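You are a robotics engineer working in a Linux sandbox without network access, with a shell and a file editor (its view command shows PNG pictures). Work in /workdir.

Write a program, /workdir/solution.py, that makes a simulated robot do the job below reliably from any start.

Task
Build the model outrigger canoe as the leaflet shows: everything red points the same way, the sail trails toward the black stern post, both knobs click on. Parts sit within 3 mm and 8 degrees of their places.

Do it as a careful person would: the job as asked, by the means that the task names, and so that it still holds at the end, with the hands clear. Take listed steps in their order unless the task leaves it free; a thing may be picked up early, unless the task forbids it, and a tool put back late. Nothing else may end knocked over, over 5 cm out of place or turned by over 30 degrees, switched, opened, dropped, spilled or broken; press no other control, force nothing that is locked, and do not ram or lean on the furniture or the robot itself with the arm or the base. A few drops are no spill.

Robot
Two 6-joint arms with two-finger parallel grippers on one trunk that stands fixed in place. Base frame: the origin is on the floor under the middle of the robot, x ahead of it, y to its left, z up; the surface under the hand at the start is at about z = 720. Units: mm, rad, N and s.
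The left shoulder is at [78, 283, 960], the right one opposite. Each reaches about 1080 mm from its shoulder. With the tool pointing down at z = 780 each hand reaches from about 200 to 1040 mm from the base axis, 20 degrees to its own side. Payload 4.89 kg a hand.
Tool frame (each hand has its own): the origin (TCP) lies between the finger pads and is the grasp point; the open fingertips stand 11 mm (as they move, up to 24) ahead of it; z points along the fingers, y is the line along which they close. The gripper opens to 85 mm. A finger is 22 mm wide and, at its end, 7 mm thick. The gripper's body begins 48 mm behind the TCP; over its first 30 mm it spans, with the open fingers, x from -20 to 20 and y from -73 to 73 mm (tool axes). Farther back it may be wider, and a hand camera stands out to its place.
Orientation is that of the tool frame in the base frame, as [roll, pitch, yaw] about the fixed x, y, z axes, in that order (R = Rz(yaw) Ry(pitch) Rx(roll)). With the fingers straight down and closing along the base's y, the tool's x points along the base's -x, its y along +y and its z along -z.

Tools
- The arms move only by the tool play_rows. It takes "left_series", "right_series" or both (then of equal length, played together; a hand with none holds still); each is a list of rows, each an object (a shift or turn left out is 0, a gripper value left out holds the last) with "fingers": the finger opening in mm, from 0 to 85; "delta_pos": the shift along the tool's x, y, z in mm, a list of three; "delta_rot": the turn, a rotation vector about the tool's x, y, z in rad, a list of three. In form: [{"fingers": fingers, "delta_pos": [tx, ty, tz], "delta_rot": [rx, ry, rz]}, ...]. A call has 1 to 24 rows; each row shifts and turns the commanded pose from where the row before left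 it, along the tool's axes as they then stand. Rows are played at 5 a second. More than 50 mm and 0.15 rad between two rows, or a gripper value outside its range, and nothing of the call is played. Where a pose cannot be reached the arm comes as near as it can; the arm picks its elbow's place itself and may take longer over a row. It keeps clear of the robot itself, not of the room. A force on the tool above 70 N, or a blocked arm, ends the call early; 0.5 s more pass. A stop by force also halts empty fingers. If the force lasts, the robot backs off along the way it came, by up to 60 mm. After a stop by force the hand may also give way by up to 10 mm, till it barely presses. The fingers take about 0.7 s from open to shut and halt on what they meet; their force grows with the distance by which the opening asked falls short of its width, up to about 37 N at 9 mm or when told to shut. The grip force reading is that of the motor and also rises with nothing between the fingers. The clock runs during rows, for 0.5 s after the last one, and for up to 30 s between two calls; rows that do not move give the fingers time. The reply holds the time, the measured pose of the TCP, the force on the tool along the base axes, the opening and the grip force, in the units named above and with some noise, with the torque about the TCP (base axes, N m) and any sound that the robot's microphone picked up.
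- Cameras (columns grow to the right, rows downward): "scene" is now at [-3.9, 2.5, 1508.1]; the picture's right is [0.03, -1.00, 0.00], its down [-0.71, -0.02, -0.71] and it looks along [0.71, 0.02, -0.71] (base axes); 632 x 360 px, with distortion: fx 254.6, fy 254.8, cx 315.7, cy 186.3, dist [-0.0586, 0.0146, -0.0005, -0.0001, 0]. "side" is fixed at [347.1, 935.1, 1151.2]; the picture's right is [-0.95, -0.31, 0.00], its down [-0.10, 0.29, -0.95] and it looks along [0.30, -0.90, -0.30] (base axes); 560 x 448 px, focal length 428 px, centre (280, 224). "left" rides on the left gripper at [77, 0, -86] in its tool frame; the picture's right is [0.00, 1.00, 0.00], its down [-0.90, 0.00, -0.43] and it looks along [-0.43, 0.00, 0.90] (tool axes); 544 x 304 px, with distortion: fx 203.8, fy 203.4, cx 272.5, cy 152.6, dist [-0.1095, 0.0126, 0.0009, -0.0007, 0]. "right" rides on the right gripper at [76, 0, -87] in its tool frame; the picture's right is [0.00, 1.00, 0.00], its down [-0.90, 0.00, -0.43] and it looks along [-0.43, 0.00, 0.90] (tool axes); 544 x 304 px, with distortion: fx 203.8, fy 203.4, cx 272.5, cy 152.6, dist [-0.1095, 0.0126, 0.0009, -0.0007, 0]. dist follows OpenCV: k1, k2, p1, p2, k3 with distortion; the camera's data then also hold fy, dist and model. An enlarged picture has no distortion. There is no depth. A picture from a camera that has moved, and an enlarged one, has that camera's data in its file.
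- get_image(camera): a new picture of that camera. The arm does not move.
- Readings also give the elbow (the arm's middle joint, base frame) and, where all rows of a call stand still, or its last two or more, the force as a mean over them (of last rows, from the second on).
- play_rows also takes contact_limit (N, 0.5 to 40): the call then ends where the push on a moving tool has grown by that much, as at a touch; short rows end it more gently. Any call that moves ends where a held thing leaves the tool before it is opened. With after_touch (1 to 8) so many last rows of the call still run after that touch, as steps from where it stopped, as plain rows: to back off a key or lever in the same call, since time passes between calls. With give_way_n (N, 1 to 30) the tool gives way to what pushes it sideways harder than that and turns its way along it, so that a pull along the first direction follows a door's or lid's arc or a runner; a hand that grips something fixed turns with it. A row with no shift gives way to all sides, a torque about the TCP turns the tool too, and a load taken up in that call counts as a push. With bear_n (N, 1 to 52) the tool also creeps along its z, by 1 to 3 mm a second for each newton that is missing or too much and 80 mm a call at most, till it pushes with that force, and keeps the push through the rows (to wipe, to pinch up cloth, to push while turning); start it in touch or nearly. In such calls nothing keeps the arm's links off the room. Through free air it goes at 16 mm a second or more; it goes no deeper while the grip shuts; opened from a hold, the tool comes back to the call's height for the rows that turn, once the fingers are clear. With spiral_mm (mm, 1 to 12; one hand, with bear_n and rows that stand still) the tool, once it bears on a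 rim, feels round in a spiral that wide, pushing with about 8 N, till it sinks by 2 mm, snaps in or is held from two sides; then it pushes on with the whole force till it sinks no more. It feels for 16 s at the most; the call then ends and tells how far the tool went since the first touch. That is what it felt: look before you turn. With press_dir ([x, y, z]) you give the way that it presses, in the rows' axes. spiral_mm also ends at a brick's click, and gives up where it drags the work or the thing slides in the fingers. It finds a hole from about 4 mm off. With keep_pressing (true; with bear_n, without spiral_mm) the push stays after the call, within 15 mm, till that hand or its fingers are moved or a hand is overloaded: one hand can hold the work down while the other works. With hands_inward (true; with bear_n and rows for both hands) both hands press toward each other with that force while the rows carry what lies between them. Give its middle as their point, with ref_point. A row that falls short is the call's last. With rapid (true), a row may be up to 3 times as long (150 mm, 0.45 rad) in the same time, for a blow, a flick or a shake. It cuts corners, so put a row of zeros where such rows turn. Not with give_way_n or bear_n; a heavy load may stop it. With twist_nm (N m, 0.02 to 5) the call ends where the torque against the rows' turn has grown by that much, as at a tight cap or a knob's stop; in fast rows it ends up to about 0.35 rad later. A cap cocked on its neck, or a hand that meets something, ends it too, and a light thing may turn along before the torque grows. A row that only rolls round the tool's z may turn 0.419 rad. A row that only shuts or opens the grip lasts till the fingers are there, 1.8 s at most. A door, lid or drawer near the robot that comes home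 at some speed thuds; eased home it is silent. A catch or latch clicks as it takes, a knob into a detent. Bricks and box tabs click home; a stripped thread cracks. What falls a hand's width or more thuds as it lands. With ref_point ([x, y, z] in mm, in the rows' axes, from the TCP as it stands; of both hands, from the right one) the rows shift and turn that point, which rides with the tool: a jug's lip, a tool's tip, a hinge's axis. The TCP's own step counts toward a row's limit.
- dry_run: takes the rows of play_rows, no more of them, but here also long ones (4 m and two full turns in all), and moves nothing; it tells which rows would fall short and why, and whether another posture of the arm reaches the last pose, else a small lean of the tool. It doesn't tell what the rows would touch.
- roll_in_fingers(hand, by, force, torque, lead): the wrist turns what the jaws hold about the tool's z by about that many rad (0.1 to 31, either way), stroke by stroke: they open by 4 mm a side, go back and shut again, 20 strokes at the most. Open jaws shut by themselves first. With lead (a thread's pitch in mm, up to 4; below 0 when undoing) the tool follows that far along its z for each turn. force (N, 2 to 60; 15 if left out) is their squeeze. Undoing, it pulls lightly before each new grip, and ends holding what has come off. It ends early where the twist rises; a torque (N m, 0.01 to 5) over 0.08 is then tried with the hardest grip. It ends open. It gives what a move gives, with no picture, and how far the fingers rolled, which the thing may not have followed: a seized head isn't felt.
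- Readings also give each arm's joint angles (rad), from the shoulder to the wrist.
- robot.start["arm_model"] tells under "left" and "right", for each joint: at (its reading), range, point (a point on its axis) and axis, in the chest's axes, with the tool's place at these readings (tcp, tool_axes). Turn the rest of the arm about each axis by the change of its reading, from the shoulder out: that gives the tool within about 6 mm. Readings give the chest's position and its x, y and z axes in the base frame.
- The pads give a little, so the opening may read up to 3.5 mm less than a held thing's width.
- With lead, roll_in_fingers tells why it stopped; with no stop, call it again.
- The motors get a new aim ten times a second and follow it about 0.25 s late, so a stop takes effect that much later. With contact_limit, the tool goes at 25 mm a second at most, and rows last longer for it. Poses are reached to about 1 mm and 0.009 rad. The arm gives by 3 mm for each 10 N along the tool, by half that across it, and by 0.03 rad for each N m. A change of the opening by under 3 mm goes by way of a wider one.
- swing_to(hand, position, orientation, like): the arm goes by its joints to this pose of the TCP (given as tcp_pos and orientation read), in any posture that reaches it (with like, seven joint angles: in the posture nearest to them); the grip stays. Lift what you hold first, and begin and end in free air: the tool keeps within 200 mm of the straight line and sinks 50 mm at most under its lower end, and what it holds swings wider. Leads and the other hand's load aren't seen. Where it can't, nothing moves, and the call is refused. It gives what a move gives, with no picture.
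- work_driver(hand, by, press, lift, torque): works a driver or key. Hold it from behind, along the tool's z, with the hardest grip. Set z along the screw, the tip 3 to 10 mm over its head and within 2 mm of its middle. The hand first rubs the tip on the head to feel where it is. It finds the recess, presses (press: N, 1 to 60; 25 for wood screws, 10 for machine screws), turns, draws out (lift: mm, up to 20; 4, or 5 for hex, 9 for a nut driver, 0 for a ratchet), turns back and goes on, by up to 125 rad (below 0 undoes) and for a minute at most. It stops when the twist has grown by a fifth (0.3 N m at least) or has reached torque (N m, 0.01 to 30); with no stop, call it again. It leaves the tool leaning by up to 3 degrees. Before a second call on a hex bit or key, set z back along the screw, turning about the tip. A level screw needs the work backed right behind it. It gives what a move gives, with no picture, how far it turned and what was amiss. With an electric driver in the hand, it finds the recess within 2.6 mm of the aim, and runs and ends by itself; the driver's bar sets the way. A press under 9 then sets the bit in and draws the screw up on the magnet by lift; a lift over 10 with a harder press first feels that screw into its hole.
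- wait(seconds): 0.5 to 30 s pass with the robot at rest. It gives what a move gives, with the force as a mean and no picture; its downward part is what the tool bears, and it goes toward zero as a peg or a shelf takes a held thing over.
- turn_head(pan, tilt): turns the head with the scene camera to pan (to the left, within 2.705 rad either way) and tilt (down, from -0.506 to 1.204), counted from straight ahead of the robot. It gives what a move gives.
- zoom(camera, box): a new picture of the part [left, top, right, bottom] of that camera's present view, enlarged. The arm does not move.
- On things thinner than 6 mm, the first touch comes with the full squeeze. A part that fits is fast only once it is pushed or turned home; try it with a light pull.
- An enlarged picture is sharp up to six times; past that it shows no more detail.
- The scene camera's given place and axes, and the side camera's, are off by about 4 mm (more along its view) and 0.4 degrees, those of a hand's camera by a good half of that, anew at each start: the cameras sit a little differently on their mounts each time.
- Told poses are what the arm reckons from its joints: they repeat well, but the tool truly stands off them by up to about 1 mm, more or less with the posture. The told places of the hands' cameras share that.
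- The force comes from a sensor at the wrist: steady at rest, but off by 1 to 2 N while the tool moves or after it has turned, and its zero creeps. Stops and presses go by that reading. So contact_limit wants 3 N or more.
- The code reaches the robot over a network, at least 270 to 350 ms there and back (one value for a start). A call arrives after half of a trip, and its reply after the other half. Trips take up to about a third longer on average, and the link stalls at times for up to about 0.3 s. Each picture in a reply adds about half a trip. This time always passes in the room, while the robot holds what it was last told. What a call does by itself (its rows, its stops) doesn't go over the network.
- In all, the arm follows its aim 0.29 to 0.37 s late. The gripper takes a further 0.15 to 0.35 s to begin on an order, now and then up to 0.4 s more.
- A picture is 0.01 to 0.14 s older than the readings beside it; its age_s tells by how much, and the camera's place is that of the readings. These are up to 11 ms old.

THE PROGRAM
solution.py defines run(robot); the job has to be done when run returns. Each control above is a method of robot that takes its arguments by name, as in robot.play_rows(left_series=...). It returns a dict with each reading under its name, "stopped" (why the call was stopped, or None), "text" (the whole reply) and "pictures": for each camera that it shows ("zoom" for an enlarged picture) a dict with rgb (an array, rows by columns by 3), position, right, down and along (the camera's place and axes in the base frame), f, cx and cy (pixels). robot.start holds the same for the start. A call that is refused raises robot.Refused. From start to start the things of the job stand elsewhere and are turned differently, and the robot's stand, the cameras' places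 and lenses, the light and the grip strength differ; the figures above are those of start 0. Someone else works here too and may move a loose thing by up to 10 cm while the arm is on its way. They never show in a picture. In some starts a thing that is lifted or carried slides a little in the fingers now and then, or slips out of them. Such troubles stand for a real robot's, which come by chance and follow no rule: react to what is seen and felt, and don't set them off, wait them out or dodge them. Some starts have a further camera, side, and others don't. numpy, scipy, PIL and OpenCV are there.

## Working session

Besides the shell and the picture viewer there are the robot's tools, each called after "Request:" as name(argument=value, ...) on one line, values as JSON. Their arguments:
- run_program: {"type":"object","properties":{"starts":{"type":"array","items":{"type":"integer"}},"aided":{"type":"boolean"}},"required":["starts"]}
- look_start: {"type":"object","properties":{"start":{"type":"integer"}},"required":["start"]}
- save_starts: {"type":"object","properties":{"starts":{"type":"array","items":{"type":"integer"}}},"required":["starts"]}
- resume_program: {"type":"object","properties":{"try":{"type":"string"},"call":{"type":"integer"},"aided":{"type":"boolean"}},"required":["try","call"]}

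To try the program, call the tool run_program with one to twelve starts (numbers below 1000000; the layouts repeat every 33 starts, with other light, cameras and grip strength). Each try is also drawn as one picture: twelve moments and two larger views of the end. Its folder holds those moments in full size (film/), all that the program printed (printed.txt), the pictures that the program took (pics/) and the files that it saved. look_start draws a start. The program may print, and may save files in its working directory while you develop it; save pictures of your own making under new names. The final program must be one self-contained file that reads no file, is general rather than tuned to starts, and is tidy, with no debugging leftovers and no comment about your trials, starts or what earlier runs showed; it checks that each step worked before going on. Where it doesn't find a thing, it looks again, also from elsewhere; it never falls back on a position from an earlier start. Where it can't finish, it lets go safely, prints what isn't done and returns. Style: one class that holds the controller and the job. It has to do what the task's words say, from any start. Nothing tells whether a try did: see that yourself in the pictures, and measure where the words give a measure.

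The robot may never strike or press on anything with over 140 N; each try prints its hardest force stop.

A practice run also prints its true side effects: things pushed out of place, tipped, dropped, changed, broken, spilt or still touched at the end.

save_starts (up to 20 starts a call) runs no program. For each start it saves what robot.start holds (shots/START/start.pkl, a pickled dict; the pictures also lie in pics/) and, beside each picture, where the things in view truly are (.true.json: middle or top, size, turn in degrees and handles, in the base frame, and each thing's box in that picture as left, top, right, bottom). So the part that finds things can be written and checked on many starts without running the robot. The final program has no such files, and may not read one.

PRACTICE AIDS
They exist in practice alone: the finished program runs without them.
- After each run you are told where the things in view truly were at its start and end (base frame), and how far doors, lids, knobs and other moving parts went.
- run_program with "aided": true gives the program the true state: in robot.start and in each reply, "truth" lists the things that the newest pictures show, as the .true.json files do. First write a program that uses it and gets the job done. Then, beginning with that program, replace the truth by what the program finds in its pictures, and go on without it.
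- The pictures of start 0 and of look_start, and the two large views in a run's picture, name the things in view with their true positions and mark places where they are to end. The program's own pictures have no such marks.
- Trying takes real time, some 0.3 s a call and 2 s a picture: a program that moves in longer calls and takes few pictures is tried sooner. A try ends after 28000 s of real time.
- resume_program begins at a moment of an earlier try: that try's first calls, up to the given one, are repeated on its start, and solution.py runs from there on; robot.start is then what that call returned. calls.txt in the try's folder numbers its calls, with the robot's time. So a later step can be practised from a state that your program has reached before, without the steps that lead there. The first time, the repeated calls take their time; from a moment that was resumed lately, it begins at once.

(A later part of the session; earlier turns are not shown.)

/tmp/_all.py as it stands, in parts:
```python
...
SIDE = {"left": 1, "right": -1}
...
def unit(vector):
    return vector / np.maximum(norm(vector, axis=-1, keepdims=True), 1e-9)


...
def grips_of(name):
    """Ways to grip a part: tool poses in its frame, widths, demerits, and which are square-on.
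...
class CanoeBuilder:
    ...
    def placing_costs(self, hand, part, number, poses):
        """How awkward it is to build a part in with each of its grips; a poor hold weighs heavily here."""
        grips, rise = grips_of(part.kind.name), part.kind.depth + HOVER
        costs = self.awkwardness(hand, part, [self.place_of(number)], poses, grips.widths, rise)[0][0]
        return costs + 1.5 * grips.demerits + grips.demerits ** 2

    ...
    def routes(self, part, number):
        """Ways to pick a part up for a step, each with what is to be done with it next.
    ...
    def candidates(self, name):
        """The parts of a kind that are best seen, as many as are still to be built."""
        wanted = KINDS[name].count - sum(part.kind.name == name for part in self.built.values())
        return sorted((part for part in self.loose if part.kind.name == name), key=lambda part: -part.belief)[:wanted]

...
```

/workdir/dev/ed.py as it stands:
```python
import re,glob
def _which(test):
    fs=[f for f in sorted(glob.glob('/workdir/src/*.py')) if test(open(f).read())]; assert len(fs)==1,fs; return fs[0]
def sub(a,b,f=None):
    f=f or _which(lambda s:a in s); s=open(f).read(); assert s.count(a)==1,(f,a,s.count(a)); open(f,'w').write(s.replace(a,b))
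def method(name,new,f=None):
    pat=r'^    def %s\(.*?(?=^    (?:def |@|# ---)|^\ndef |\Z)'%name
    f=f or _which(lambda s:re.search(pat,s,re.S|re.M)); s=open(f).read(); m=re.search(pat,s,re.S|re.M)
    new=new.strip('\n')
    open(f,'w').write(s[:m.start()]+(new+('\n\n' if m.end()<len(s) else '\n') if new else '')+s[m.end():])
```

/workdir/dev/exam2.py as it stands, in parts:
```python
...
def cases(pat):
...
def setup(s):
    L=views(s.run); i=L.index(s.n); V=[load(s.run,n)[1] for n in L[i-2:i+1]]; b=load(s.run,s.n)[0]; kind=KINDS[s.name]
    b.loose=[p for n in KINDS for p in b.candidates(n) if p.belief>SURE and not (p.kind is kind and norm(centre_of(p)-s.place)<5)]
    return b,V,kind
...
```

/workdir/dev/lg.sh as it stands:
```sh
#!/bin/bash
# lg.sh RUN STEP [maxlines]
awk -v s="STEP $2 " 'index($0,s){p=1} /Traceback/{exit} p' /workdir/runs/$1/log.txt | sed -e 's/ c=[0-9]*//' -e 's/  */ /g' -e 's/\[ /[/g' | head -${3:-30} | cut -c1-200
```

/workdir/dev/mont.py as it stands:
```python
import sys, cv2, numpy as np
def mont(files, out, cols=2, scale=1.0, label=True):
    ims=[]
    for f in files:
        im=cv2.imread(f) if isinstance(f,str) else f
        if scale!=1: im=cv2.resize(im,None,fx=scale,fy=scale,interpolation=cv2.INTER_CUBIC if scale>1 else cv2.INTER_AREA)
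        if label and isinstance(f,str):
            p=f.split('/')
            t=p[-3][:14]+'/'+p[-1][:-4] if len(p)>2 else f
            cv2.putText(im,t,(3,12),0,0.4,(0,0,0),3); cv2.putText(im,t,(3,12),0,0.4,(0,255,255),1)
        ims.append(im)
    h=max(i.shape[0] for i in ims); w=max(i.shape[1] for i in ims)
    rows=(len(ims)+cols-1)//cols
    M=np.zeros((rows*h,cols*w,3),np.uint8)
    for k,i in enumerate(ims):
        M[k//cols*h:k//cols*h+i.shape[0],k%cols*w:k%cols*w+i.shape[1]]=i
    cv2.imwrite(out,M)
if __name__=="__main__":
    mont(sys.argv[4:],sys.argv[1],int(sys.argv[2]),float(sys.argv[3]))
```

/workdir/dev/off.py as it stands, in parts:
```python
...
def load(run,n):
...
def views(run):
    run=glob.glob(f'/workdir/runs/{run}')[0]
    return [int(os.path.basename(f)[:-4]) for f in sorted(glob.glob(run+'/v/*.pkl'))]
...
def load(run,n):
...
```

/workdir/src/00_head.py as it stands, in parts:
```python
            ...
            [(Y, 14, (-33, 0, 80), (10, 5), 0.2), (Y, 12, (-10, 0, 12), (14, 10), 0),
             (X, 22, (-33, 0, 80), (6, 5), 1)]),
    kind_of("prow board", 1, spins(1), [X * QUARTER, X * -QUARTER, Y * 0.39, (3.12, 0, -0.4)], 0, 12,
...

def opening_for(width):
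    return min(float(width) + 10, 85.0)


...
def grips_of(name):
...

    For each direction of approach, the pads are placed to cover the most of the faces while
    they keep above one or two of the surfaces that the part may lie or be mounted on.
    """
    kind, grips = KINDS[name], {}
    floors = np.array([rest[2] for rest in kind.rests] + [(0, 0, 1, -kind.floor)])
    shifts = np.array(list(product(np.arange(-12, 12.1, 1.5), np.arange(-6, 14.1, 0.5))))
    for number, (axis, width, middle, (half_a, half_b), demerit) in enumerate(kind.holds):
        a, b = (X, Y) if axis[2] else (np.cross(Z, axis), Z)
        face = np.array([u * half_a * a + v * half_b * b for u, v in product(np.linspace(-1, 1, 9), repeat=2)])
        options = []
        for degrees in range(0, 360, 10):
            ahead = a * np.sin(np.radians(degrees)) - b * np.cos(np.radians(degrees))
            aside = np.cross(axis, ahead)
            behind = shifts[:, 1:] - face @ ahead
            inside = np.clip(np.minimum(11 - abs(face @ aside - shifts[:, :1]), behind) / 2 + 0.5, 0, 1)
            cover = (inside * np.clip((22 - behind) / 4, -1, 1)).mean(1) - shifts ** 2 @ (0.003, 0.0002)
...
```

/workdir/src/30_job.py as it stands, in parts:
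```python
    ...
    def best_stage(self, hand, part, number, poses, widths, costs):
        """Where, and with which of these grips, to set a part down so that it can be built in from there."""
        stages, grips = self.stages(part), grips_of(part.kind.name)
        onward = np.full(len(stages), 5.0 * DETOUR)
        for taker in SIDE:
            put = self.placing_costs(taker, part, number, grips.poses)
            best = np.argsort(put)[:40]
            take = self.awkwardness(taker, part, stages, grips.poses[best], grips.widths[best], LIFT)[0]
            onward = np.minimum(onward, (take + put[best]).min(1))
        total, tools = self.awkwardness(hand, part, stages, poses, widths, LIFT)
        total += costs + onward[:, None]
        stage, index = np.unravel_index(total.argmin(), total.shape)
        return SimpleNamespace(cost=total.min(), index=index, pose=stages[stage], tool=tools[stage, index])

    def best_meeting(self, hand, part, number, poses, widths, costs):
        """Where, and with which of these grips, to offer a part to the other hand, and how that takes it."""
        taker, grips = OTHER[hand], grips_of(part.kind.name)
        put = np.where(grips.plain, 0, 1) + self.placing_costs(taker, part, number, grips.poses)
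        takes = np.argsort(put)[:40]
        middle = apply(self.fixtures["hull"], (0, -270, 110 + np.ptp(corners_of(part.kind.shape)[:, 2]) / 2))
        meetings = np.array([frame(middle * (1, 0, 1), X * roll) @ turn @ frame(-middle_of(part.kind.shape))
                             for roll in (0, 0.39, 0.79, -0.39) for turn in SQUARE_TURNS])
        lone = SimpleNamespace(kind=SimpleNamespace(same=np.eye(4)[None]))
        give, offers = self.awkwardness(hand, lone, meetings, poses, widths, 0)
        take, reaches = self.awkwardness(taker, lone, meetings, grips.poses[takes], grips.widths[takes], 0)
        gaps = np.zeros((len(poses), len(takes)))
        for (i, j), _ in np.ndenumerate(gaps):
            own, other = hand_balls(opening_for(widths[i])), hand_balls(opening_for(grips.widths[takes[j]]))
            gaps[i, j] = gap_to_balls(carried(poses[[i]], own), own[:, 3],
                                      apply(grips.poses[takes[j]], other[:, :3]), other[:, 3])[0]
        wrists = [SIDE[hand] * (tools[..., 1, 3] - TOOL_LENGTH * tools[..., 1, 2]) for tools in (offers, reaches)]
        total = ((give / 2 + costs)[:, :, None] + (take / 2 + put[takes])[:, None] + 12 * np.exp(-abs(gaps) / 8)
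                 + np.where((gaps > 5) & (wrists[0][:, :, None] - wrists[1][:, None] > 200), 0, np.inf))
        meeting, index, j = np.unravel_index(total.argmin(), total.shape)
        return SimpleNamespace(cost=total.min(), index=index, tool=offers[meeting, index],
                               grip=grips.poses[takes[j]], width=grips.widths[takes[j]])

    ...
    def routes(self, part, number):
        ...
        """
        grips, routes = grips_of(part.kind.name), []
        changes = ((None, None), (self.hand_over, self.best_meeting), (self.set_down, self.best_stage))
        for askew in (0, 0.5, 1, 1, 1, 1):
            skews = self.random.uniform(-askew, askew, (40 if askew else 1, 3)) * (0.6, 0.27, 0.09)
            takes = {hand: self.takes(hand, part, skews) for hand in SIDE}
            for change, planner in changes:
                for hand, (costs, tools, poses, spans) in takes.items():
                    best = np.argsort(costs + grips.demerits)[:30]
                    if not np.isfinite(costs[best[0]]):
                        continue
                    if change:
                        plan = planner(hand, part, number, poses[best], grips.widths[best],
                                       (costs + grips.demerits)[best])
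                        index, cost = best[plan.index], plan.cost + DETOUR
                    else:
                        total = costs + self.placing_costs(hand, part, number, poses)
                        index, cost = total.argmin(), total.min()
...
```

```bash
cd /workdir && bash dev/lg.sh 019_start106 9 200 | grep -v "^ fixture\|^ hull\|^ block\|^ leaflet\|^ rack\|^ sail\|^ mast" | head -60
```

```text
[299 t=695] STEP 9 stern post
[305 t=708] PICK stern post left cost 3.6 None w 22 tilt 10 at [795.5 269.2 778.7] b 0.72 err [0.5 -0.8 -0.3]
[308 t=715] grasped left w 22.0 miss [0.0,-0.1,-0.9] [-0.1,-0.1,0.1]° F [-0.3, 0.2, 0.1]
[310 t=718] DROPPING stern post row 1 of 10
[311 t=722] TROUBLE the stern post has slipped ['build', 'insert', 'holding']
[321] t=727 cpu=146 looked round missing ['stern post']
[321 t=727] REVIEW
[322 t=727] VERIFY True [0.3,0.1,0.1] [0.5,0.0,0.0]° b 0.91 seen 0.94 goal-truth [0.7 0.3 0.4] yaw -90 tilt 0 | hull [0.0,-0.1,0.0] s0.72
[322 t=727] VERIFY True [0.6,0.1,0.2] [0.2,0.7,0.0]° b 0.80 seen 0.27 goal-truth [0.8 0.4 0.4] yaw -57 tilt 0 | hull [0.0,0.1,0.0] s0.77
[324 t=750] VERIFY True [0.8,-0.1,0.0] [0.1,-1.2,0.1]° b 0.75 seen 0.58 goal-truth [-0.4 0.5 0.4] yaw -57 tilt 0 | hull [-0.2,-1.1,-0.1] s0.61
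[324 t=750] VERIFY True [-0.7,-0.2,-0.1] [-0.2,-1.5,0.0]° b 0.79 seen 0.23 goal-truth [0.4 0.3 0.4] yaw 170 tilt 0 | hull [0.3,1.2,0.3] s0.77
[326 t=753] VERIFY True [0.6,-0.1,0.3] [0.5,-0.9,0.0]° b 0.75 seen 0.59 goal-truth [-0.6 0.5 0.4] yaw 170 tilt 0 | hull [-0.2,-1.0,-0.2] s0.67
[326 t=753] VERIFY True [-0.4,-0.1,0.1] [-0.4,0.1,-0.2]° b 0.86 seen 0.85 goal-truth [-0. 0.2 0.4] yaw 90 tilt 0 | hull [0.4,1.0,0.2] s0.75
[326 t=753] VERIFY True [0.2,-0.1,-0.1] [-0.3,-1.0,-0.3]° b 0.78 seen 0.85 goal-truth [1.3 0.3 0.4] yaw -90 tilt 0 | hull [-0.1,0.2,0.0] s0.76
[326 t=753] VERIFY True [0.0,0.2,0.1] [0.0,0.0,0.0]° b 0.83 seen 1.00 goal-truth [0.8 0.3 -0.1] yaw 156 tilt 0 | hull [0.0,0.0,0.0] s0.76
[326 t=753] VERIFY True [0.2,0.2,0.2] [0.0,0.1,-0.2]° b 0.84 seen 1.00 goal-truth [0.8 0.3 -0.1] yaw -62 tilt 0 | hull [0.0,0.0,0.0] s0.76
[326 t=753] VERIFY True [-0.2,0.0,0.0] [-0.6,0.2,0.2]° b 0.93 seen 0.98 goal-truth [0.8 0.3 0.9] yaw -90 tilt 0 | hull [0.0,0.0,0.0] s0.77
[326 t=753] VERIFY True [0.2,0.0,-0.1] [-0.1,-0.1,0.6]° b 0.76 seen 0.94 goal-truth [0.7 0.3 0.9] yaw -90 tilt 0 | hull [0.0,0.0,0.0] s0.77
[326 t=753] REVIEWED [0, 1, 2, 3, 4, 5, 6, 7, 8]
[326 t=753] STEP 9 stern post
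[336] t=762 cpu=161 looked round missing ['stern post']
[342 t=790] EXAMINED stern post wide [793. 287. 745.] merits ['0.40', '0.40'] at [828.1 134.2 725.8] up [-0. 1. -0.] flat err [1.1 -0.8 -0.2] yaw 67 tilt 89
[349 t=819] EXAMINED stern post close [828. 134. 727.] merits ['0.29', '0.29'] at [827.6 134.3 726.4] up [0. 1. 0.] flat err [0.6 -0.7 0.4] yaw 67 tilt 89
[353 t=850] PICK stern post left cost 44.0 set_down w 22 tilt 0 at [827.3 134.3 727.2] b 0.60 err [0.3 -0.7 1.2]
[356 t=856] grasped left w 22.0 miss [0.4,-0.1,0.6] [0.0,-0.2,0.3]° F [0.5, 0.1, -0.0]
[368 t=884] EXAMINED stern post close [516. -30. 727.] merits ['0.38', '0.38'] at [518. -32.4 726.7] up [0. 1. 0.] flat err [1. -0.4 0.7] yaw 44 tilt 89
[372 t=914] PICK stern post right cost 43.7 set_down w 22 tilt 0 at [516.3 -31.6 727.1] b 0.68 err [-0.7 0.4 1.1]
[375 t=920] grasped right w 22.0 miss [-0.3,0.3,-0.2] [0.0,0.4,0.1]° F [-0.0, 0.3, 0.1]
[387 t=946] EXAMINED stern post close [516. -30. 727.] merits ['0.36', '0.36'] at [515.9 -29.3 726.6] up [-0. 1. 0.] flat err [-0.1 -0.3 0.6] yaw 45 tilt 89
[390 t=968] PICK stern post right cost 43.6 set_down w 22 tilt 0 at [515.8 -29.3 727.1] b 0.68 err [-0.2 -0.3 1.1]
[393 t=974] grasped right w 22.0 miss [0.1,-0.1,-0.1] [0.0,0.0,0.3]° F [-0.1, 0.4, 0.1]
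[405 t=1000] EXAMINED stern post close [516. -30. 727.] merits ['0.38', '0.38'] at [516.2 -29.2 726. ] up [-0. 1. 0.] flat err [-0.8 -0.2 -0. ] yaw 45 tilt 89
[408 t=1026] PICK stern post right cost 43.6 set_down w 22 tilt 0 at [516.1 -29.2 727.1] b 0.68 err [-0.9 -0.2 1.1]
[411 t=1033] grasped right w 22.0 miss [0.0,0.6,-0.6] [0.0,0.0,0.1]° F [0.1, 0.1, -0.2]
[423 t=1058] EXAMINED stern post close [516. -30. 727.] merits ['0.44', '0.44'] at [516.1 -30. 726.5] up [-0. 1. 0.] flat err [-0.9 0. 0.5] yaw 45 tilt 89
[426 t=1078] PICK stern post right cost 43.6 set_down w 22 tilt 0 at [516. -30.2 727.1] b 0.68 err [-1. -0.2 1.1]
[429 t=1085] grasped right w 22.0 miss [-0.3,0.1,-0.6] [-0.1,-0.1,0.0]° F [0.1, 0.1, 0.1]
[435 t=1100] TROUBLE no grip on the stern post will do ['build']
[445] t=1105 cpu=272 looked round missing []
 stern post [515.5 -28.3 727.4] up [-0. 1. 0.] b 0.83 err [-1.5 1.7 1.4]
[445 t=1105] REVIEW
[446 t=1105] VERIFY True [0.3,0.0,0.1] [0.5,0.0,-0.1]° b 0.91 seen 0.94 goal-truth [0.6 1. 0.4] yaw -90 tilt 0 | hull [0.0,0.0,0.0] s0.74
[446 t=1105] VERIFY True [0.5,0.1,0.2] [0.1,0.7,0.0]° b 0.80 seen 0.27 goal-truth [1.1 1. 0.4] yaw -56 tilt 0 | hull [-0.1,0.0,0.0] s0.77
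[449 t=1121] VERIFY True [-0.2,0.1,0.0] [-0.1,0.2,0.0]° b 0.79 seen 0.61 goal-truth [-0.8 0.7 0.4] yaw -56 tilt 0 | hull [0.3,-1.9,-0.6] s0.69
[449 t=1121] VERIFY True [-0.7,0.0,0.0] [0.2,-0.8,0.0]° b 0.81 seen 0.23 goal-truth [0.3 -0.1 0.4] yaw 170 tilt 0 | hull [-0.2,1.7,0.4] s0.77
[451 t=1124] VERIFY True [-0.6,0.0,-0.5] [0.0,0.3,0.0]° b 0.76 seen 0.60 goal-truth [-0.8 -0.4 0.4] yaw 170 tilt 0 | hull [0.3,-1.1,-0.4] s0.65
[451 t=1124] VERIFY True [0.0,-0.2,-0.1] [-0.4,0.0,-0.3]° b 0.89 seen 0.85 goal-truth [1. 0.5 0.4] yaw 90 tilt 0 | hull [-0.3,1.2,0.3] s0.75
[451 t=1124] VERIFY True [0.1,-0.1,-0.1] [-0.2,-1.0,-0.4]° b 0.76 seen 0.85 goal-truth [0.6 0.5 0.4] yaw -90 tilt 0 | hull [0.0,0.3,0.0] s0.76
[451 t=1124] VERIFY True [-0.1,0.2,0.2] [0.1,-0.2,0.0]° b 0.78 seen 1.00 goal-truth [0.8 0. -0.1] yaw 157 tilt 0 | hull [0.0,0.1,0.0] s0.76
[451 t=1124] VERIFY True [0.3,0.2,0.2] [0.0,0.1,-0.1]° b 0.80 seen 1.00 goal-truth [0.1 0. -0.1] yaw -61 tilt 0 | hull [0.0,0.0,0.0] s0.76
[451 t=1124] VERIFY True [-0.3,0.0,0.1] [-0.4,0.0,-0.1]° b 0.91 seen 0.99 goal-truth [0.2 -0. 0.9] yaw -89 tilt 0 | hull [0.1,0.0,0.0] s0.76
[451 t=1124] VERIFY True [0.1,0.2,0.1] [0.2,-0.1,0.4]° b 0.77 seen 0.94 goal-truth [-0.1 -0. 0.9] yaw -90 tilt 0 | hull [0.0,0.0,0.0] s0.77
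[451 t=1124] REVIEWED [0, 1, 2, 3, 4, 5, 6, 7, 8]
[451 t=1124] STEP 9 stern post
[457 t=1138] EXAMINED stern post close [516. -28. 727.] merits ['0.45', '0.45'] at [515.6 -29.5 726.4] up [-0. 1. 0.] flat err [-1.4 0.5 0.4] yaw 45 tilt 89
[460 t=1163] PICK stern post right cost 43.6 set_down w 22 tilt 1 at [516.2 -29.9 727. ] b 0.60 err [-0.8 0.1 1. ]
[463 t=1170] grasped right w 22.0 miss [-0.5,0.1,-0.5] [0.0,-0.1,0.2]° F [0.0, 0.2, 0.1]
[475 t=1195] EXAMINED stern post close [514. -32. 727.] merits ['0.46', '0.46'] at [514.8 -32.2 726.9] up [0. 1. 0.] flat err [-0.2 -0.2 0.9] yaw 45 tilt 89
[478 t=1219] PICK stern post right cost 43.6 set_down w 22 tilt 1 at [515.1 -32.1 727.1] b 0.60 err [0.1 -0.1 1.1]
[481 t=1225] grasped right w 22.0 miss [-0.5,-0.1,0.4] [0.0,0.0,0.3]° F [-0.3, -0.2, 0.0]
```

```bash
cd /workdir && cat dev/cover3.py; cat > /tmp/a.py <<'E'
exec(open('/workdir/dev/off.py').read())
run='019_start106'; L=views(run); n=[m for m in L if m<=372][-1]
b,v,d=load(run,n)
part=b.candidates('stern post')[0]
print(part.pose)
g=grips_of('stern post'); print(len(g.poses))
for hand in SIDE:
    put=b.placing_costs(hand,part,9,g.poses)
    print(hand,'placeable',np.isfinite(put).sum(), {w:(int(np.isfinite(put[g.widths==w]).sum()),put[g.widths==w].min().round(1)) for w in set(g.widths)})
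    takes=np.argsort(put+np.where(g.plain,0,1))[:40]; print(g.widths[takes])
    costs,tools,poses,spans=b.takes(hand,part,np.zeros((1,3)))
    print('takes',np.isfinite(costs).sum())
    for i in np.flatnonzero(np.isfinite(costs)): print('  ',g.widths[i],g.poses[i][:3,2].round(2),costs[i].round(1),g.demerits[i].round(1),put[i].round(1))
E
OMP_NUM_THREADS=1 python3 /tmp/a.py
```

```text
"hard cases: is there a take?"
_q=__name__; __name__='x'
exec(open('/workdir/dev/rests.py').read())
HARD=[44,74,101,142,176,201,218,220,243,249,268,280,328,333,336,373,386,410,465,494,499,511,551,584,615,703,728,758,771,821,884,885]
def real():
    for run,n in (('013_start19',2),('013_start12',8),('013_start4',8)):
        b=restore(pickle.load(open(f'/workdir/runs/{run}/v/step{n}.w','rb'))); yield run,n,b,b.candidates(STEPS[n][0])[0]
def skewof(r):
    if r is None: return ''
    ts=[turn_of(r.tool@inv(r.part.pose@s@r.grip)) for s in r.part.kind.same]; t=min(ts,key=norm); return 'turn %.2f lean %.2f'%(t[2],norm(t[:2]))
if _q=='__main__':
    cases=[*real(),*[(s,*sample2(s)[1:]) for s in HARD]][int(sys.argv[1])::2]
    for s,k,b,p in cases:
        t0=time.time(); R=b.routes(p,k); m=apply(p.pose,middle_of(p.kind.shape))
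        print(s,p.kind.name[:5],apply(inv(b.fixtures['hull']),m)[:2].round(),tell(b,R),skewof(min(R,key=lambda r:r.cost,default=None)),'%.0fs'%(time.time()-t0),flush=True)
[[  0.72  -0.     0.7  503.02]
 [  0.7    0.    -0.72   4.6 ]
 [  0.     1.     0.   727.37]
 [  0.     0.     0.     1.  ]]
276
left placeable 79 {np.int64(12): (13, np.float64(5.0)), np.int64(14): (34, np.float64(0.6)), np.int64(22): (32, np.float64(2.9))}
[14 14 14 14 14 14 14 14 14 14 14 14 14 14 14 14 14 14 14 14 14 14 22 14 14 14 14 22 14 22 14 22 14 14 22 14 14 22 22 22]
takes 16
   22 [ 0.   -0.64  0.77] 5.1 1.9 inf
   22 [ 0.   -0.77  0.64] 1.6 1.8 inf
   22 [ 0.   -0.77  0.64] 4.2 1.8 inf
   22 [ 0.   -0.87  0.5 ] 1.2 1.6 inf
   22 [ 0.   -0.87  0.5 ] 3.7 1.6 inf
   22 [ 0.   -0.94  0.34] 0.9 1.4 inf
   22 [ 0.   -0.94  0.34] 3.3 1.4 inf
   22 [ 0.   -0.98  0.17] 0.6 1.2 inf
   22 [ 0.   -0.98  0.17] 3.1 1.2 inf
   22 [ 0. -1.  0.] 0.4 1.1 inf
   22 [ 0. -1.  0.] 3.1 1.1 inf
   22 [-0.   -0.98 -0.17] 0.6 1.2 inf
   22 [-0.   -0.98 -0.17] 3.6 1.2 inf
   22 [-0.   -0.94 -0.34] 0.9 1.4 inf
   22 [-0.   -0.87 -0.5 ] 1.3 1.6 inf
   22 [-0.   -0.77 -0.64] 2.3 1.8 inf
right placeable 65 {np.int64(12): (11, np.float64(5.3)), np.int64(14): (26, np.float64(1.4)), np.int64(22): (28, np.float64(3.4))}
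[14 14 14 14 14 14 14 14 14 14 14 14 14 14 14 14 14 14 22 14 14 22 14 22 14 14 14 22 22 22 22 22 22 22 14 22 14 12 12 22]
takes 21
   22 [ 0.   -0.5   0.87] 3.3 1.9 inf
   22 [ 0.   -0.64  0.77] 2.3 1.9 inf
   22 [ 0.   -0.77  0.64] 1.5 1.8 inf
   22 [ 0.   -0.77  0.64] 1.7 1.8 inf
   22 [ 0.   -0.87  0.5 ] 1.1 1.6 inf
   22 [ 0.   -0.87  0.5 ] 1.3 1.6 inf
   22 [ 0.   -0.94  0.34] 0.7 1.4 inf
   22 [ 0.   -0.94  0.34] 0.9 1.4 inf
   22 [ 0.   -0.98  0.17] 0.4 1.2 inf
   22 [ 0.   -0.98  0.17] 0.6 1.2 inf
   22 [ 0. -1.  0.] 0.2 1.1 inf
   22 [ 0. -1.  0.] 0.4 1.1 inf
   22 [-0.   -0.98 -0.17] 0.4 1.2 inf
   22 [-0.   -0.98 -0.17] 0.6 1.2 inf
   22 [-0.   -0.94 -0.34] 0.7 1.4 inf
   22 [-0.   -0.94 -0.34] 0.9 1.4 inf
   22 [-0.   -0.87 -0.5 ] 1.0 1.6 inf
   22 [-0.   -0.87 -0.5 ] 1.3 1.6 inf
   22 [-0.   -0.77 -0.64] 1.4 1.8 inf
   22 [-0.   -0.77 -0.64] 3.6 1.8 inf
   22 [-0.   -0.64 -0.77] 5.4 1.9 inf
```

```bash
cd /workdir && cat > /tmp/e.py <<'E'
exec(open('/workdir/dev/ed.py').read())
sub('''             (X, 22, (-33, 0, 80), (6, 5), 1)]),''','''             (X, 22, (-33, 0, 80), (6, 5), 1), (unit(X + Z / 5), 22.5, (-26.5, 0, 42), (8, 4.8), 3)]),''')
sub('''a, b = (X, Y) if axis[2] else (np.cross(Z, axis), Z)''','''a, b = (np.cross(Y, axis), Y) if axis[2] else (np.cross(Z, axis), Z)''')
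sub('''        takes = np.argsort(put)[:40]
''','''        takes = cheapest(put, grips.widths)
''')
sub('''            best = np.argsort(put)[:40]
''','''            best = cheapest(put, grips.widths)
''')
sub('''                    best = np.argsort(costs + grips.demerits)[:30]
''','''                    best = cheapest(costs + grips.demerits, grips.widths)
''')
sub('''def opening_for(width):''','''def cheapest(costs, widths):
    """The indices of up to forty cheap grips, with the different widths taking turns."""
    ranks = ((costs < costs[:, None]) & (widths == widths[:, None])).sum(1)
    return np.argsort(costs + ranks / 4)[:40]


def opening_for(width):''')
E
python3 /tmp/e.py; cat > /tmp/a.py <<'E'
exec(open('/workdir/dev/off.py').read())
for run,k,name in (('019_start106',372,'stern post'),('019_start106',353,'stern post'),('019_start102',261,'stern post'),('019_start99',244,'stern post'),('019_start104',247,'stern post')):
    L=views(run); n=[m for m in L if m<=k][-1]
    b,v,d=load(run,n)
    part=b.candidates(name)[0]; t0=time.time()
    print(run,[(r.hand,round(r.cost,1),r.change and r.change.__name__,r.width,r.grip[:3,2].round(2).tolist()) for r in b.routes(part,9)],time.time()-t0)
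E
OMP_NUM_THREADS=1 python3 /tmp/a.py; cat dev/rests.py
```

```text
019_start106 [('left', np.float64(15.2), 'hand_over', np.float64(22.5), [0.0, -1.0, 0.0]), ('right', np.float64(14.0), 'hand_over', np.float64(22.5), [0.0, -1.0, 0.0])] 1.8925881385803223
019_start106 [('left', np.float64(43.8), 'set_down', np.float64(22.0), [0.0, -1.0, 0.0]), ('left', np.float64(51.4), 'set_down', np.float64(22.0), [0.0, -1.0, -0.03]), ('right', np.float64(55.3), 'set_down', np.float64(22.0), [0.0, -0.98, 0.21])] 8.206477165222168
019_start102 [('left', np.float64(9.1), None, np.float64(22.0), [0.0, 0.94, -0.34])] 0.14465761184692383
019_start99 [('left', np.float64(6.1), None, np.float64(14.0), [-0.77, 0.0, -0.64])] 0.15136480331420898
019_start104 [('left', np.float64(15.3), 'hand_over', np.float64(12.0), [-0.94, 0.0, 0.34])] 0.7617568969726562
"routes for every rest of every part in free space"
_k=__name__; __name__='x'
exec(open('/workdir/dev/cover2.py').read())
def setup(s,k):
    b=wcopy(s)
    for j in range(k):
        c=b.candidates(STEPS[j][0])
        if c: b.forget(c[0])
        b.built[j]=SimpleNamespace(kind=KINDS[STEPS[j][0]],pose=b.place_of(j))
    return b,b.candidates(STEPS[k][0])[0]
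def tell(b,R):
    if not R: return 'NONE'
    r=min(R,key=lambda r:r.cost)
    return '%s%s%s %.0f/%d/%d'%(r.hand[0],'' if not r.change else '*' if r.change==b.set_down else '>','~' if r.opening>opening_for(r.width) else '',r.cost,np.degrees(np.arccos(min(1,-r.tool[2,2]))),r.width)
if _k=='__main__':
  s=int(sys.argv[1])
  for k in map(int,sys.argv[2:]):
    for i,rest in enumerate(KINDS[STEPS[k][0]].rests):
        out=[]; t0=time.time()
        for a in (0.3,1.9,3.4,5):
            b,p=setup(s,k); b.loose=[q for q in b.loose if q is p or q.pose[2,3]>724.5 and q.kind.name in('mast','sail','stern post')]
            p.pose=b.fixtures['hull']@frame((-150 if k in(1,2,8,9,10,11) else 200,-270,0),Z*a)@rest
            out.append(tell(b,b.routes(p,k)))
        print(STEPS[k][0],i,out,'%.1fs'%((time.time()-t0)/4),flush=True)
```

```bash
cd /workdir && export OMP_NUM_THREADS=1; (python3 dev/rests.py 3 0 1 3 5 7 > /tmp/o0 2>&1 & python3 dev/rests.py 3 8 9 10 11 > /tmp/o1 2>&1; wait); cat /tmp/o0 /tmp/o1
```

```text
float 0 ['l 1/0/25', 'r 1/0/25', 'r 1/0/25', 'r 1/0/25'] 0.3s
float 1 ['l> 13/10/22', 'l> 13/10/22', 'r> 13/10/22', 'r> 13/10/22'] 0.9s
float 2 ['r> 13/10/22', 'r> 13/10/22', 'r> 13/10/22', 'l> 13/10/22'] 0.7s
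float 3 ['r> 16/19/24', 'r> 15/30/24', 'l> 16/19/24', 'r> 16/30/24'] 0.8s
strut 0 ['r 3/0/15', 'r 3/0/15', 'r 3/0/15', 'r 3/0/15'] 0.9s
strut 1 ['r 9/20/15', 'r 9/20/15', 'r 9/20/15', 'r 9/20/15'] 0.7s
boom 0 ['l 1/0/14', 'l 1/0/14', 'l 1/0/14', 'l 1/0/14'] 0.3s
boom 1 ['l> 17/0/10', 'r> 17/0/10', 'r> 17/0/10', 'r> 17/0/10'] 0.9s
knob 0 ['l 1/0/19', 'l 1/0/19', 'l 1/0/19', 'l 1/0/19'] 0.5s
knob 1 ['r 6/59/19', 'r 6/40/19', 'r 6/39/19', 'l 6/39/19'] 0.3s
knob 2 ['r* 17/59/19', 'r* 17/59/19', 'r* 17/59/19', 'r* 17/59/19'] 2.9s
seat 0 ['l 2/0/62', 'l 2/0/62', 'l 2/0/62', 'l 2/0/62'] 0.2s
seat 1 ['r 5/59/62', 'l 7/49/62', 'r 5/59/62', 'l 5/49/62'] 0.1s
prow board 0 ['l> 19/9/17', 'l> 18/0/76', 'l> 18/0/76', 'l> 18/0/76'] 1.0s
prow board 1 ['l> 18/0/76', 'l> 18/0/76', 'l> 19/10/17', 'l> 18/0/76'] 0.9s
prow board 2 ['r 4/22/12', 'r 4/22/12', 'r 4/22/12', 'r 4/22/12'] 0.1s
prow board 3 ['l> 25/14/76', 'l> 25/14/76', 'l> 26/17/76', 'l> 25/14/76'] 9.3s
stern post 0 ['r> 14/0/22', 'r> 14/0/22', 'r> 14/0/22', 'r> 14/0/22'] 0.9s
stern post 1 ['l 8/9/22', 'l 8/10/22', 'l 8/9/22', 'l 8/9/22'] 0.1s
stern post 2 ['l 4/39/14', 'r 4/29/14', 'l 4/49/14', 'l 4/49/14'] 0.1s
stern post 3 ['r> 11/26/12', 'r> 11/16/12', 'r> 11/26/12', 'r> 11/26/12'] 1.0s
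mast 0 ['r 8/9/10', 'r 8/10/10', 'r 8/9/10', 'r 8/9/10'] 0.5s
sail 0 ['l> 32/1/18', 'l> 28/1/18', 'l> 29/1/18', 'l> 28/1/18'] 4.4s
sail 1 ['r 8/21/18', 'r 8/21/18', 'r 9/21/18', 'l 8/21/18'] 0.1s
```

```bash
cd /workdir && for s in 107 109; do grep -E "DROP|TROUBLE|EXAMINED|PICK" runs/019_start$s/log.txt | sed -e 's/  */ /g' | cut -c1-190 | grep -A6 -B1 DROP | head -24; echo; done; cat dev/cover2.py | head -60
```

```text
[29 t=73 c=23] PICK float right cost 1.1 None w 25 tilt 0 at [ 935.1 -411.8 731.6] b 0.89 err [ 1.1 -0.8 0.6]
[34 t=84 c=24] DROPPING float row 13 of 22
[35 t=90 c=24] TROUBLE the float has slipped ['build', 'insert', 'holding']
[60 t=153 c=72] EXAMINED float wide [ 944. -408. 746.] merits ['0.17', '-0.20'] at [ 858.6 -185.9 755.6] up [0.1 0.4 0.9] err [ 9.6 -37.9 24.6] yaw -105 tilt 69
[66 t=176 c=89] EXAMINED float close [ 859. -186. 756.] merits ['0.74', '0.06'] at [ 849.7 -148. 731.3] up [-0. -0.9 0.4] err [ 0.7 -0. 0.3] yaw -105 tilt 69
[66 t=176 c=109] TROUBLE no grip reaches the float ['build', 'approach']
[82 t=245 c=141] EXAMINED float close [ 850. -148. 731.] merits ['0.62', '0.04'] at [ 849.2 -148.5 730.5] up [-0. -0.9 0.3] err [ 0.2 -0.5 -0.5] yaw -105 tilt 69
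[82 t=245 c=163] TROUBLE no grip reaches the float ['build', 'approach']

[177 t=410 c=57] PICK prow board left cost 18.9 hand_over w 76.0 tilt 0 at [479.8 259.7 726.8] b 0.78 err [-0.2 -0.3 0.8]
[182 t=421 c=57] DROPPING prow board row 6 of 15
[185 t=433 c=57] TROUBLE the prow board has slipped ['build', 'hand_over', 'holding']
[207 t=479 c=81] EXAMINED prow board close [470. 14. 727.] merits ['0.71', '0.71'] at [470.9 13.7 726.3] up [0. 1. 0.] flat err [-0.1 -0.3 0.3] yaw 10 tilt 89
[211 t=505 c=82] PICK prow board left cost 18.7 hand_over w 76.0 tilt 0 at [470.9 13.8 726.8] b 0.77 err [-0.1 -0.2 0.8]
[240 t=571 c=85] PICK stern post left cost 3.8 None w 22 tilt 10 at [814.1 319.5 779.7] b 0.80 err [0.1 0.5 0.7]
[257 t=604 c=88] PICK mast left cost 0.9 None w 10 tilt 0 at [703. 322.3 777.9] b 0.99 err [-0. 0.3 0.9]
[262 t=615 c=88] DROPPING mast row 6 of 15
[263 t=619 c=88] TROUBLE the mast has slipped ['build', 'insert', 'holding']
[295 t=681 c=109] EXAMINED mast close [588. -42. 726.] merits ['0.12', '0.07'] at [611.7 -32.2 772.1] up [-1. -0.2 -0. ] err [-160.3 -51.2 33.1] yaw -180 tilt 90
[302 t=706 c=116] EXAMINED mast wide [703. 322. 745.] merits ['0.20', '0.18'] at [822.7 501.1 729.8] up [ 1. 0. -0.] err [ 50.7 482.1 -9.2] yaw -180 tilt 90
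[308 t=724 c=123] EXAMINED mast close [823. 501. 730.] merits ['0.01', '-0.01'] at [915.5 536.8 780. ] up [0.5 0.8 0.3] err [143.5 517.8 41. ] yaw -180 tilt 90
[315 t=748 c=129] EXAMINED mast wide [735. -56. 745.] merits ['0.28', '0.25'] at [ 885.9 -135.9 743.6] up [ 1. -0.1 -0.1] err [ 113.9 -154.9 4.6] yaw -180 tilt 90
[321 t=766 c=139] EXAMINED mast close [ 886. -136. 744.] merits ['0.02', '-0.01'] at [885.1 -94.2 739.5] up [ 0.2 1. -0. ] err [ 113.1 -113.2 0.5] yaw -180 tilt 90

"synthetic layouts: which relaxations give a take"
_m=__name__; __name__='x'
exec(open('/workdir/dev/cover.py').read())
import copy
_W={}
def wcopy(s):
    if s not in _W:
        b=world(s); H=b.fixtures['hull']
        if 'block' not in b.fixtures: b.fixtures['block']=H@frame((-315,-40,0))
        _W[s]=b
    b=copy.copy(_W[s]); b.loose=[copy.copy(p) for p in b.loose]; b.built={}; b.fixtures=dict(b.fixtures); b.girth=1.0; return b
def sample2(seed):
    rng=np.random.default_rng(seed)
    while True:
        s,k=int(rng.integers(20)),int(rng.integers(9)); b=wcopy(s); H=b.fixtures['hull']
        c=b.candidates(STEPS[k][0])
        if not c: continue
        p=c[0]; b.forget(p); left=p.kind.name in('strut','prow board')
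        for _ in range(200):
            q=apply(H,(rng.uniform(-445,116 if p.kind.name=='strut' else -100) if left else rng.uniform(-36 if p.kind.name!='float' else 300,445),rng.uniform(-325,290),0))
            P=frame(q,Z*rng.uniform(0,7))@p.kind.rests[0]
            if not(417<q[0]<1075 and norm(q[:2])<1123): continue
            C=apply(P,np.r_[corners_of(p.kind.shape),part_balls(p.kind.name)[:,:3]]); C[:,2]=725; ok=True
            for n,sh,g in (('hull',HULL[1],14),('hull',box(0,(-190,190),(-26,26),(0,50)),12),('block',BLOCK[0],1),('rack',RACK[0],21),('leaflet',box(0,(-210,210),(0,193),(0,50)),13)):
                L=apply(inv(b.fixtures[n]),C); ok&=norm(L-np.clip(L,sh.low,sh.high),axis=1).min()>g
            if ok and min(cdist(C[:,:2],apply(o.pose,part_balls(o.kind.name)[:,:3])[:,:2]).min() for o in b.loose)>21:
                for j in range(k):
                    c=b.candidates(STEPS[j][0])
                    if c: b.forget(c[0])
                    b.built[j]=SimpleNamespace(kind=KINDS[STEPS[j][0]],pose=b.place_of(j))
                p.pose=P; b.loose.append(p); return s,k,b,p
if _m=='__main__':
  n=0
  for seed in range(int(sys.argv[1]),int(sys.argv[2])):
    s,k,b,p=sample2(seed)
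    if takes(b,p): n+=1; continue
    r=''; rd=len(p.kind.same)>2
    for b.girth in (1,.85):
        r+=' '+'.G'[takes(b,p)]+'.t'[not rd and any(takes(b,p,t) for t in (.2,-.2,.4,-.4))]+'.T'[not rd and any(takes(b,p,t) for t in (.6,-.6,.8,-.8))]+'.L'[any(takes(b,p,0,t) for t in (.2,-.2))]+'.B'[not rd and any(takes(b,p,u,t) for t in (.2,-.2) for u in (.3,-.3,.6,-.6))]
    b.girth=1; L=b.loose; b.loose=[q for q in L if q.kind.name!='sail']; r+=' '+'.S'[takes(b,p)]; b.loose=L; b.built={}; r+='.E'[takes(b,p)]
    m=apply(p.pose,middle_of(p.kind.shape))
    print(seed,s,p.kind.name[:5],apply(inv(b.fixtures['hull']),m)[:2].round(),int(min(norm((m-arm_root(h))[:2]) for h in SIDE)),r,flush=True)
  print('plain ok',n)
```

```bash
cd /workdir && grep -E "TROUBLE|EXAMINED|PICK" runs/019_start109/log.txt | sed -e 's/  */ /g' | cut -c1-170 | tail -n +22 | head -8; cat > /tmp/a.py <<'E'
exec(open('/workdir/dev/exam2.py').read().split("if __name__")[0])
ims=[]
for run in ('019_start107','019_start109'):
    s=[c for c in cases(run) if not c.wide][-1]
    b,V,kind=setup(s); print(s, b.fixtures['hull'][:3,3])
    for v in V: ims.append((v.level[:,:,::-1]**.7*255).astype(np.uint8))
mont(ims,'/tmp/m.png',3)
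E
OMP_NUM_THREADS=1 python3 /tmp/a.py
```

```text
[341 t=835 c=185] TROUBLE no grip reaches the mast ['build', 'approach']
[366 t=925 c=199] EXAMINED mast close [772. 19. 738.] merits ['0.85', '0.85'] at [771.8 19.6 738.7] up [0.9 0.4 0. ] flat err [-0.2 0.6 -0.3] yaw -180 tilt 90
[366 t=925 c=232] TROUBLE no grip reaches the mast ['build', 'approach']
[390 t=1010 c=246] EXAMINED mast close [772. 20. 738.] merits ['0.88', '0.87'] at [771.9 19.5 739.5] up [-1. 0.2 -0. ] flat err [-0.1 0.5 0.5] yaw -180 tilt 90
[390 t=1010 c=277] TROUBLE no grip reaches the mast ['build', 'approach']
[415 t=1097 c=293] EXAMINED mast close [772. 19. 738.] merits ['0.85', '0.84'] at [771.9 19.4 739.2] up [-1. -0.1 0. ] flat err [-0.1 0.4 0.2] yaw -180 tilt 90
[415 t=1097 c=326] TROUBLE no grip reaches the mast ['build', 'approach']
namespace(run='019_start107', n=114, name='float', wide=False, place=array([ 849., -147.,  730.]), centre=array([ 849., -148.,  731.]), tilt=69) [785.72 -29.83 720.55]
namespace(run='019_start109', n=415, name='mast', wide=False, place=array([772.,  19., 738.]), centre=array([772.,  19., 739.]), tilt=90) [736.43 -30.69 720.47]
```

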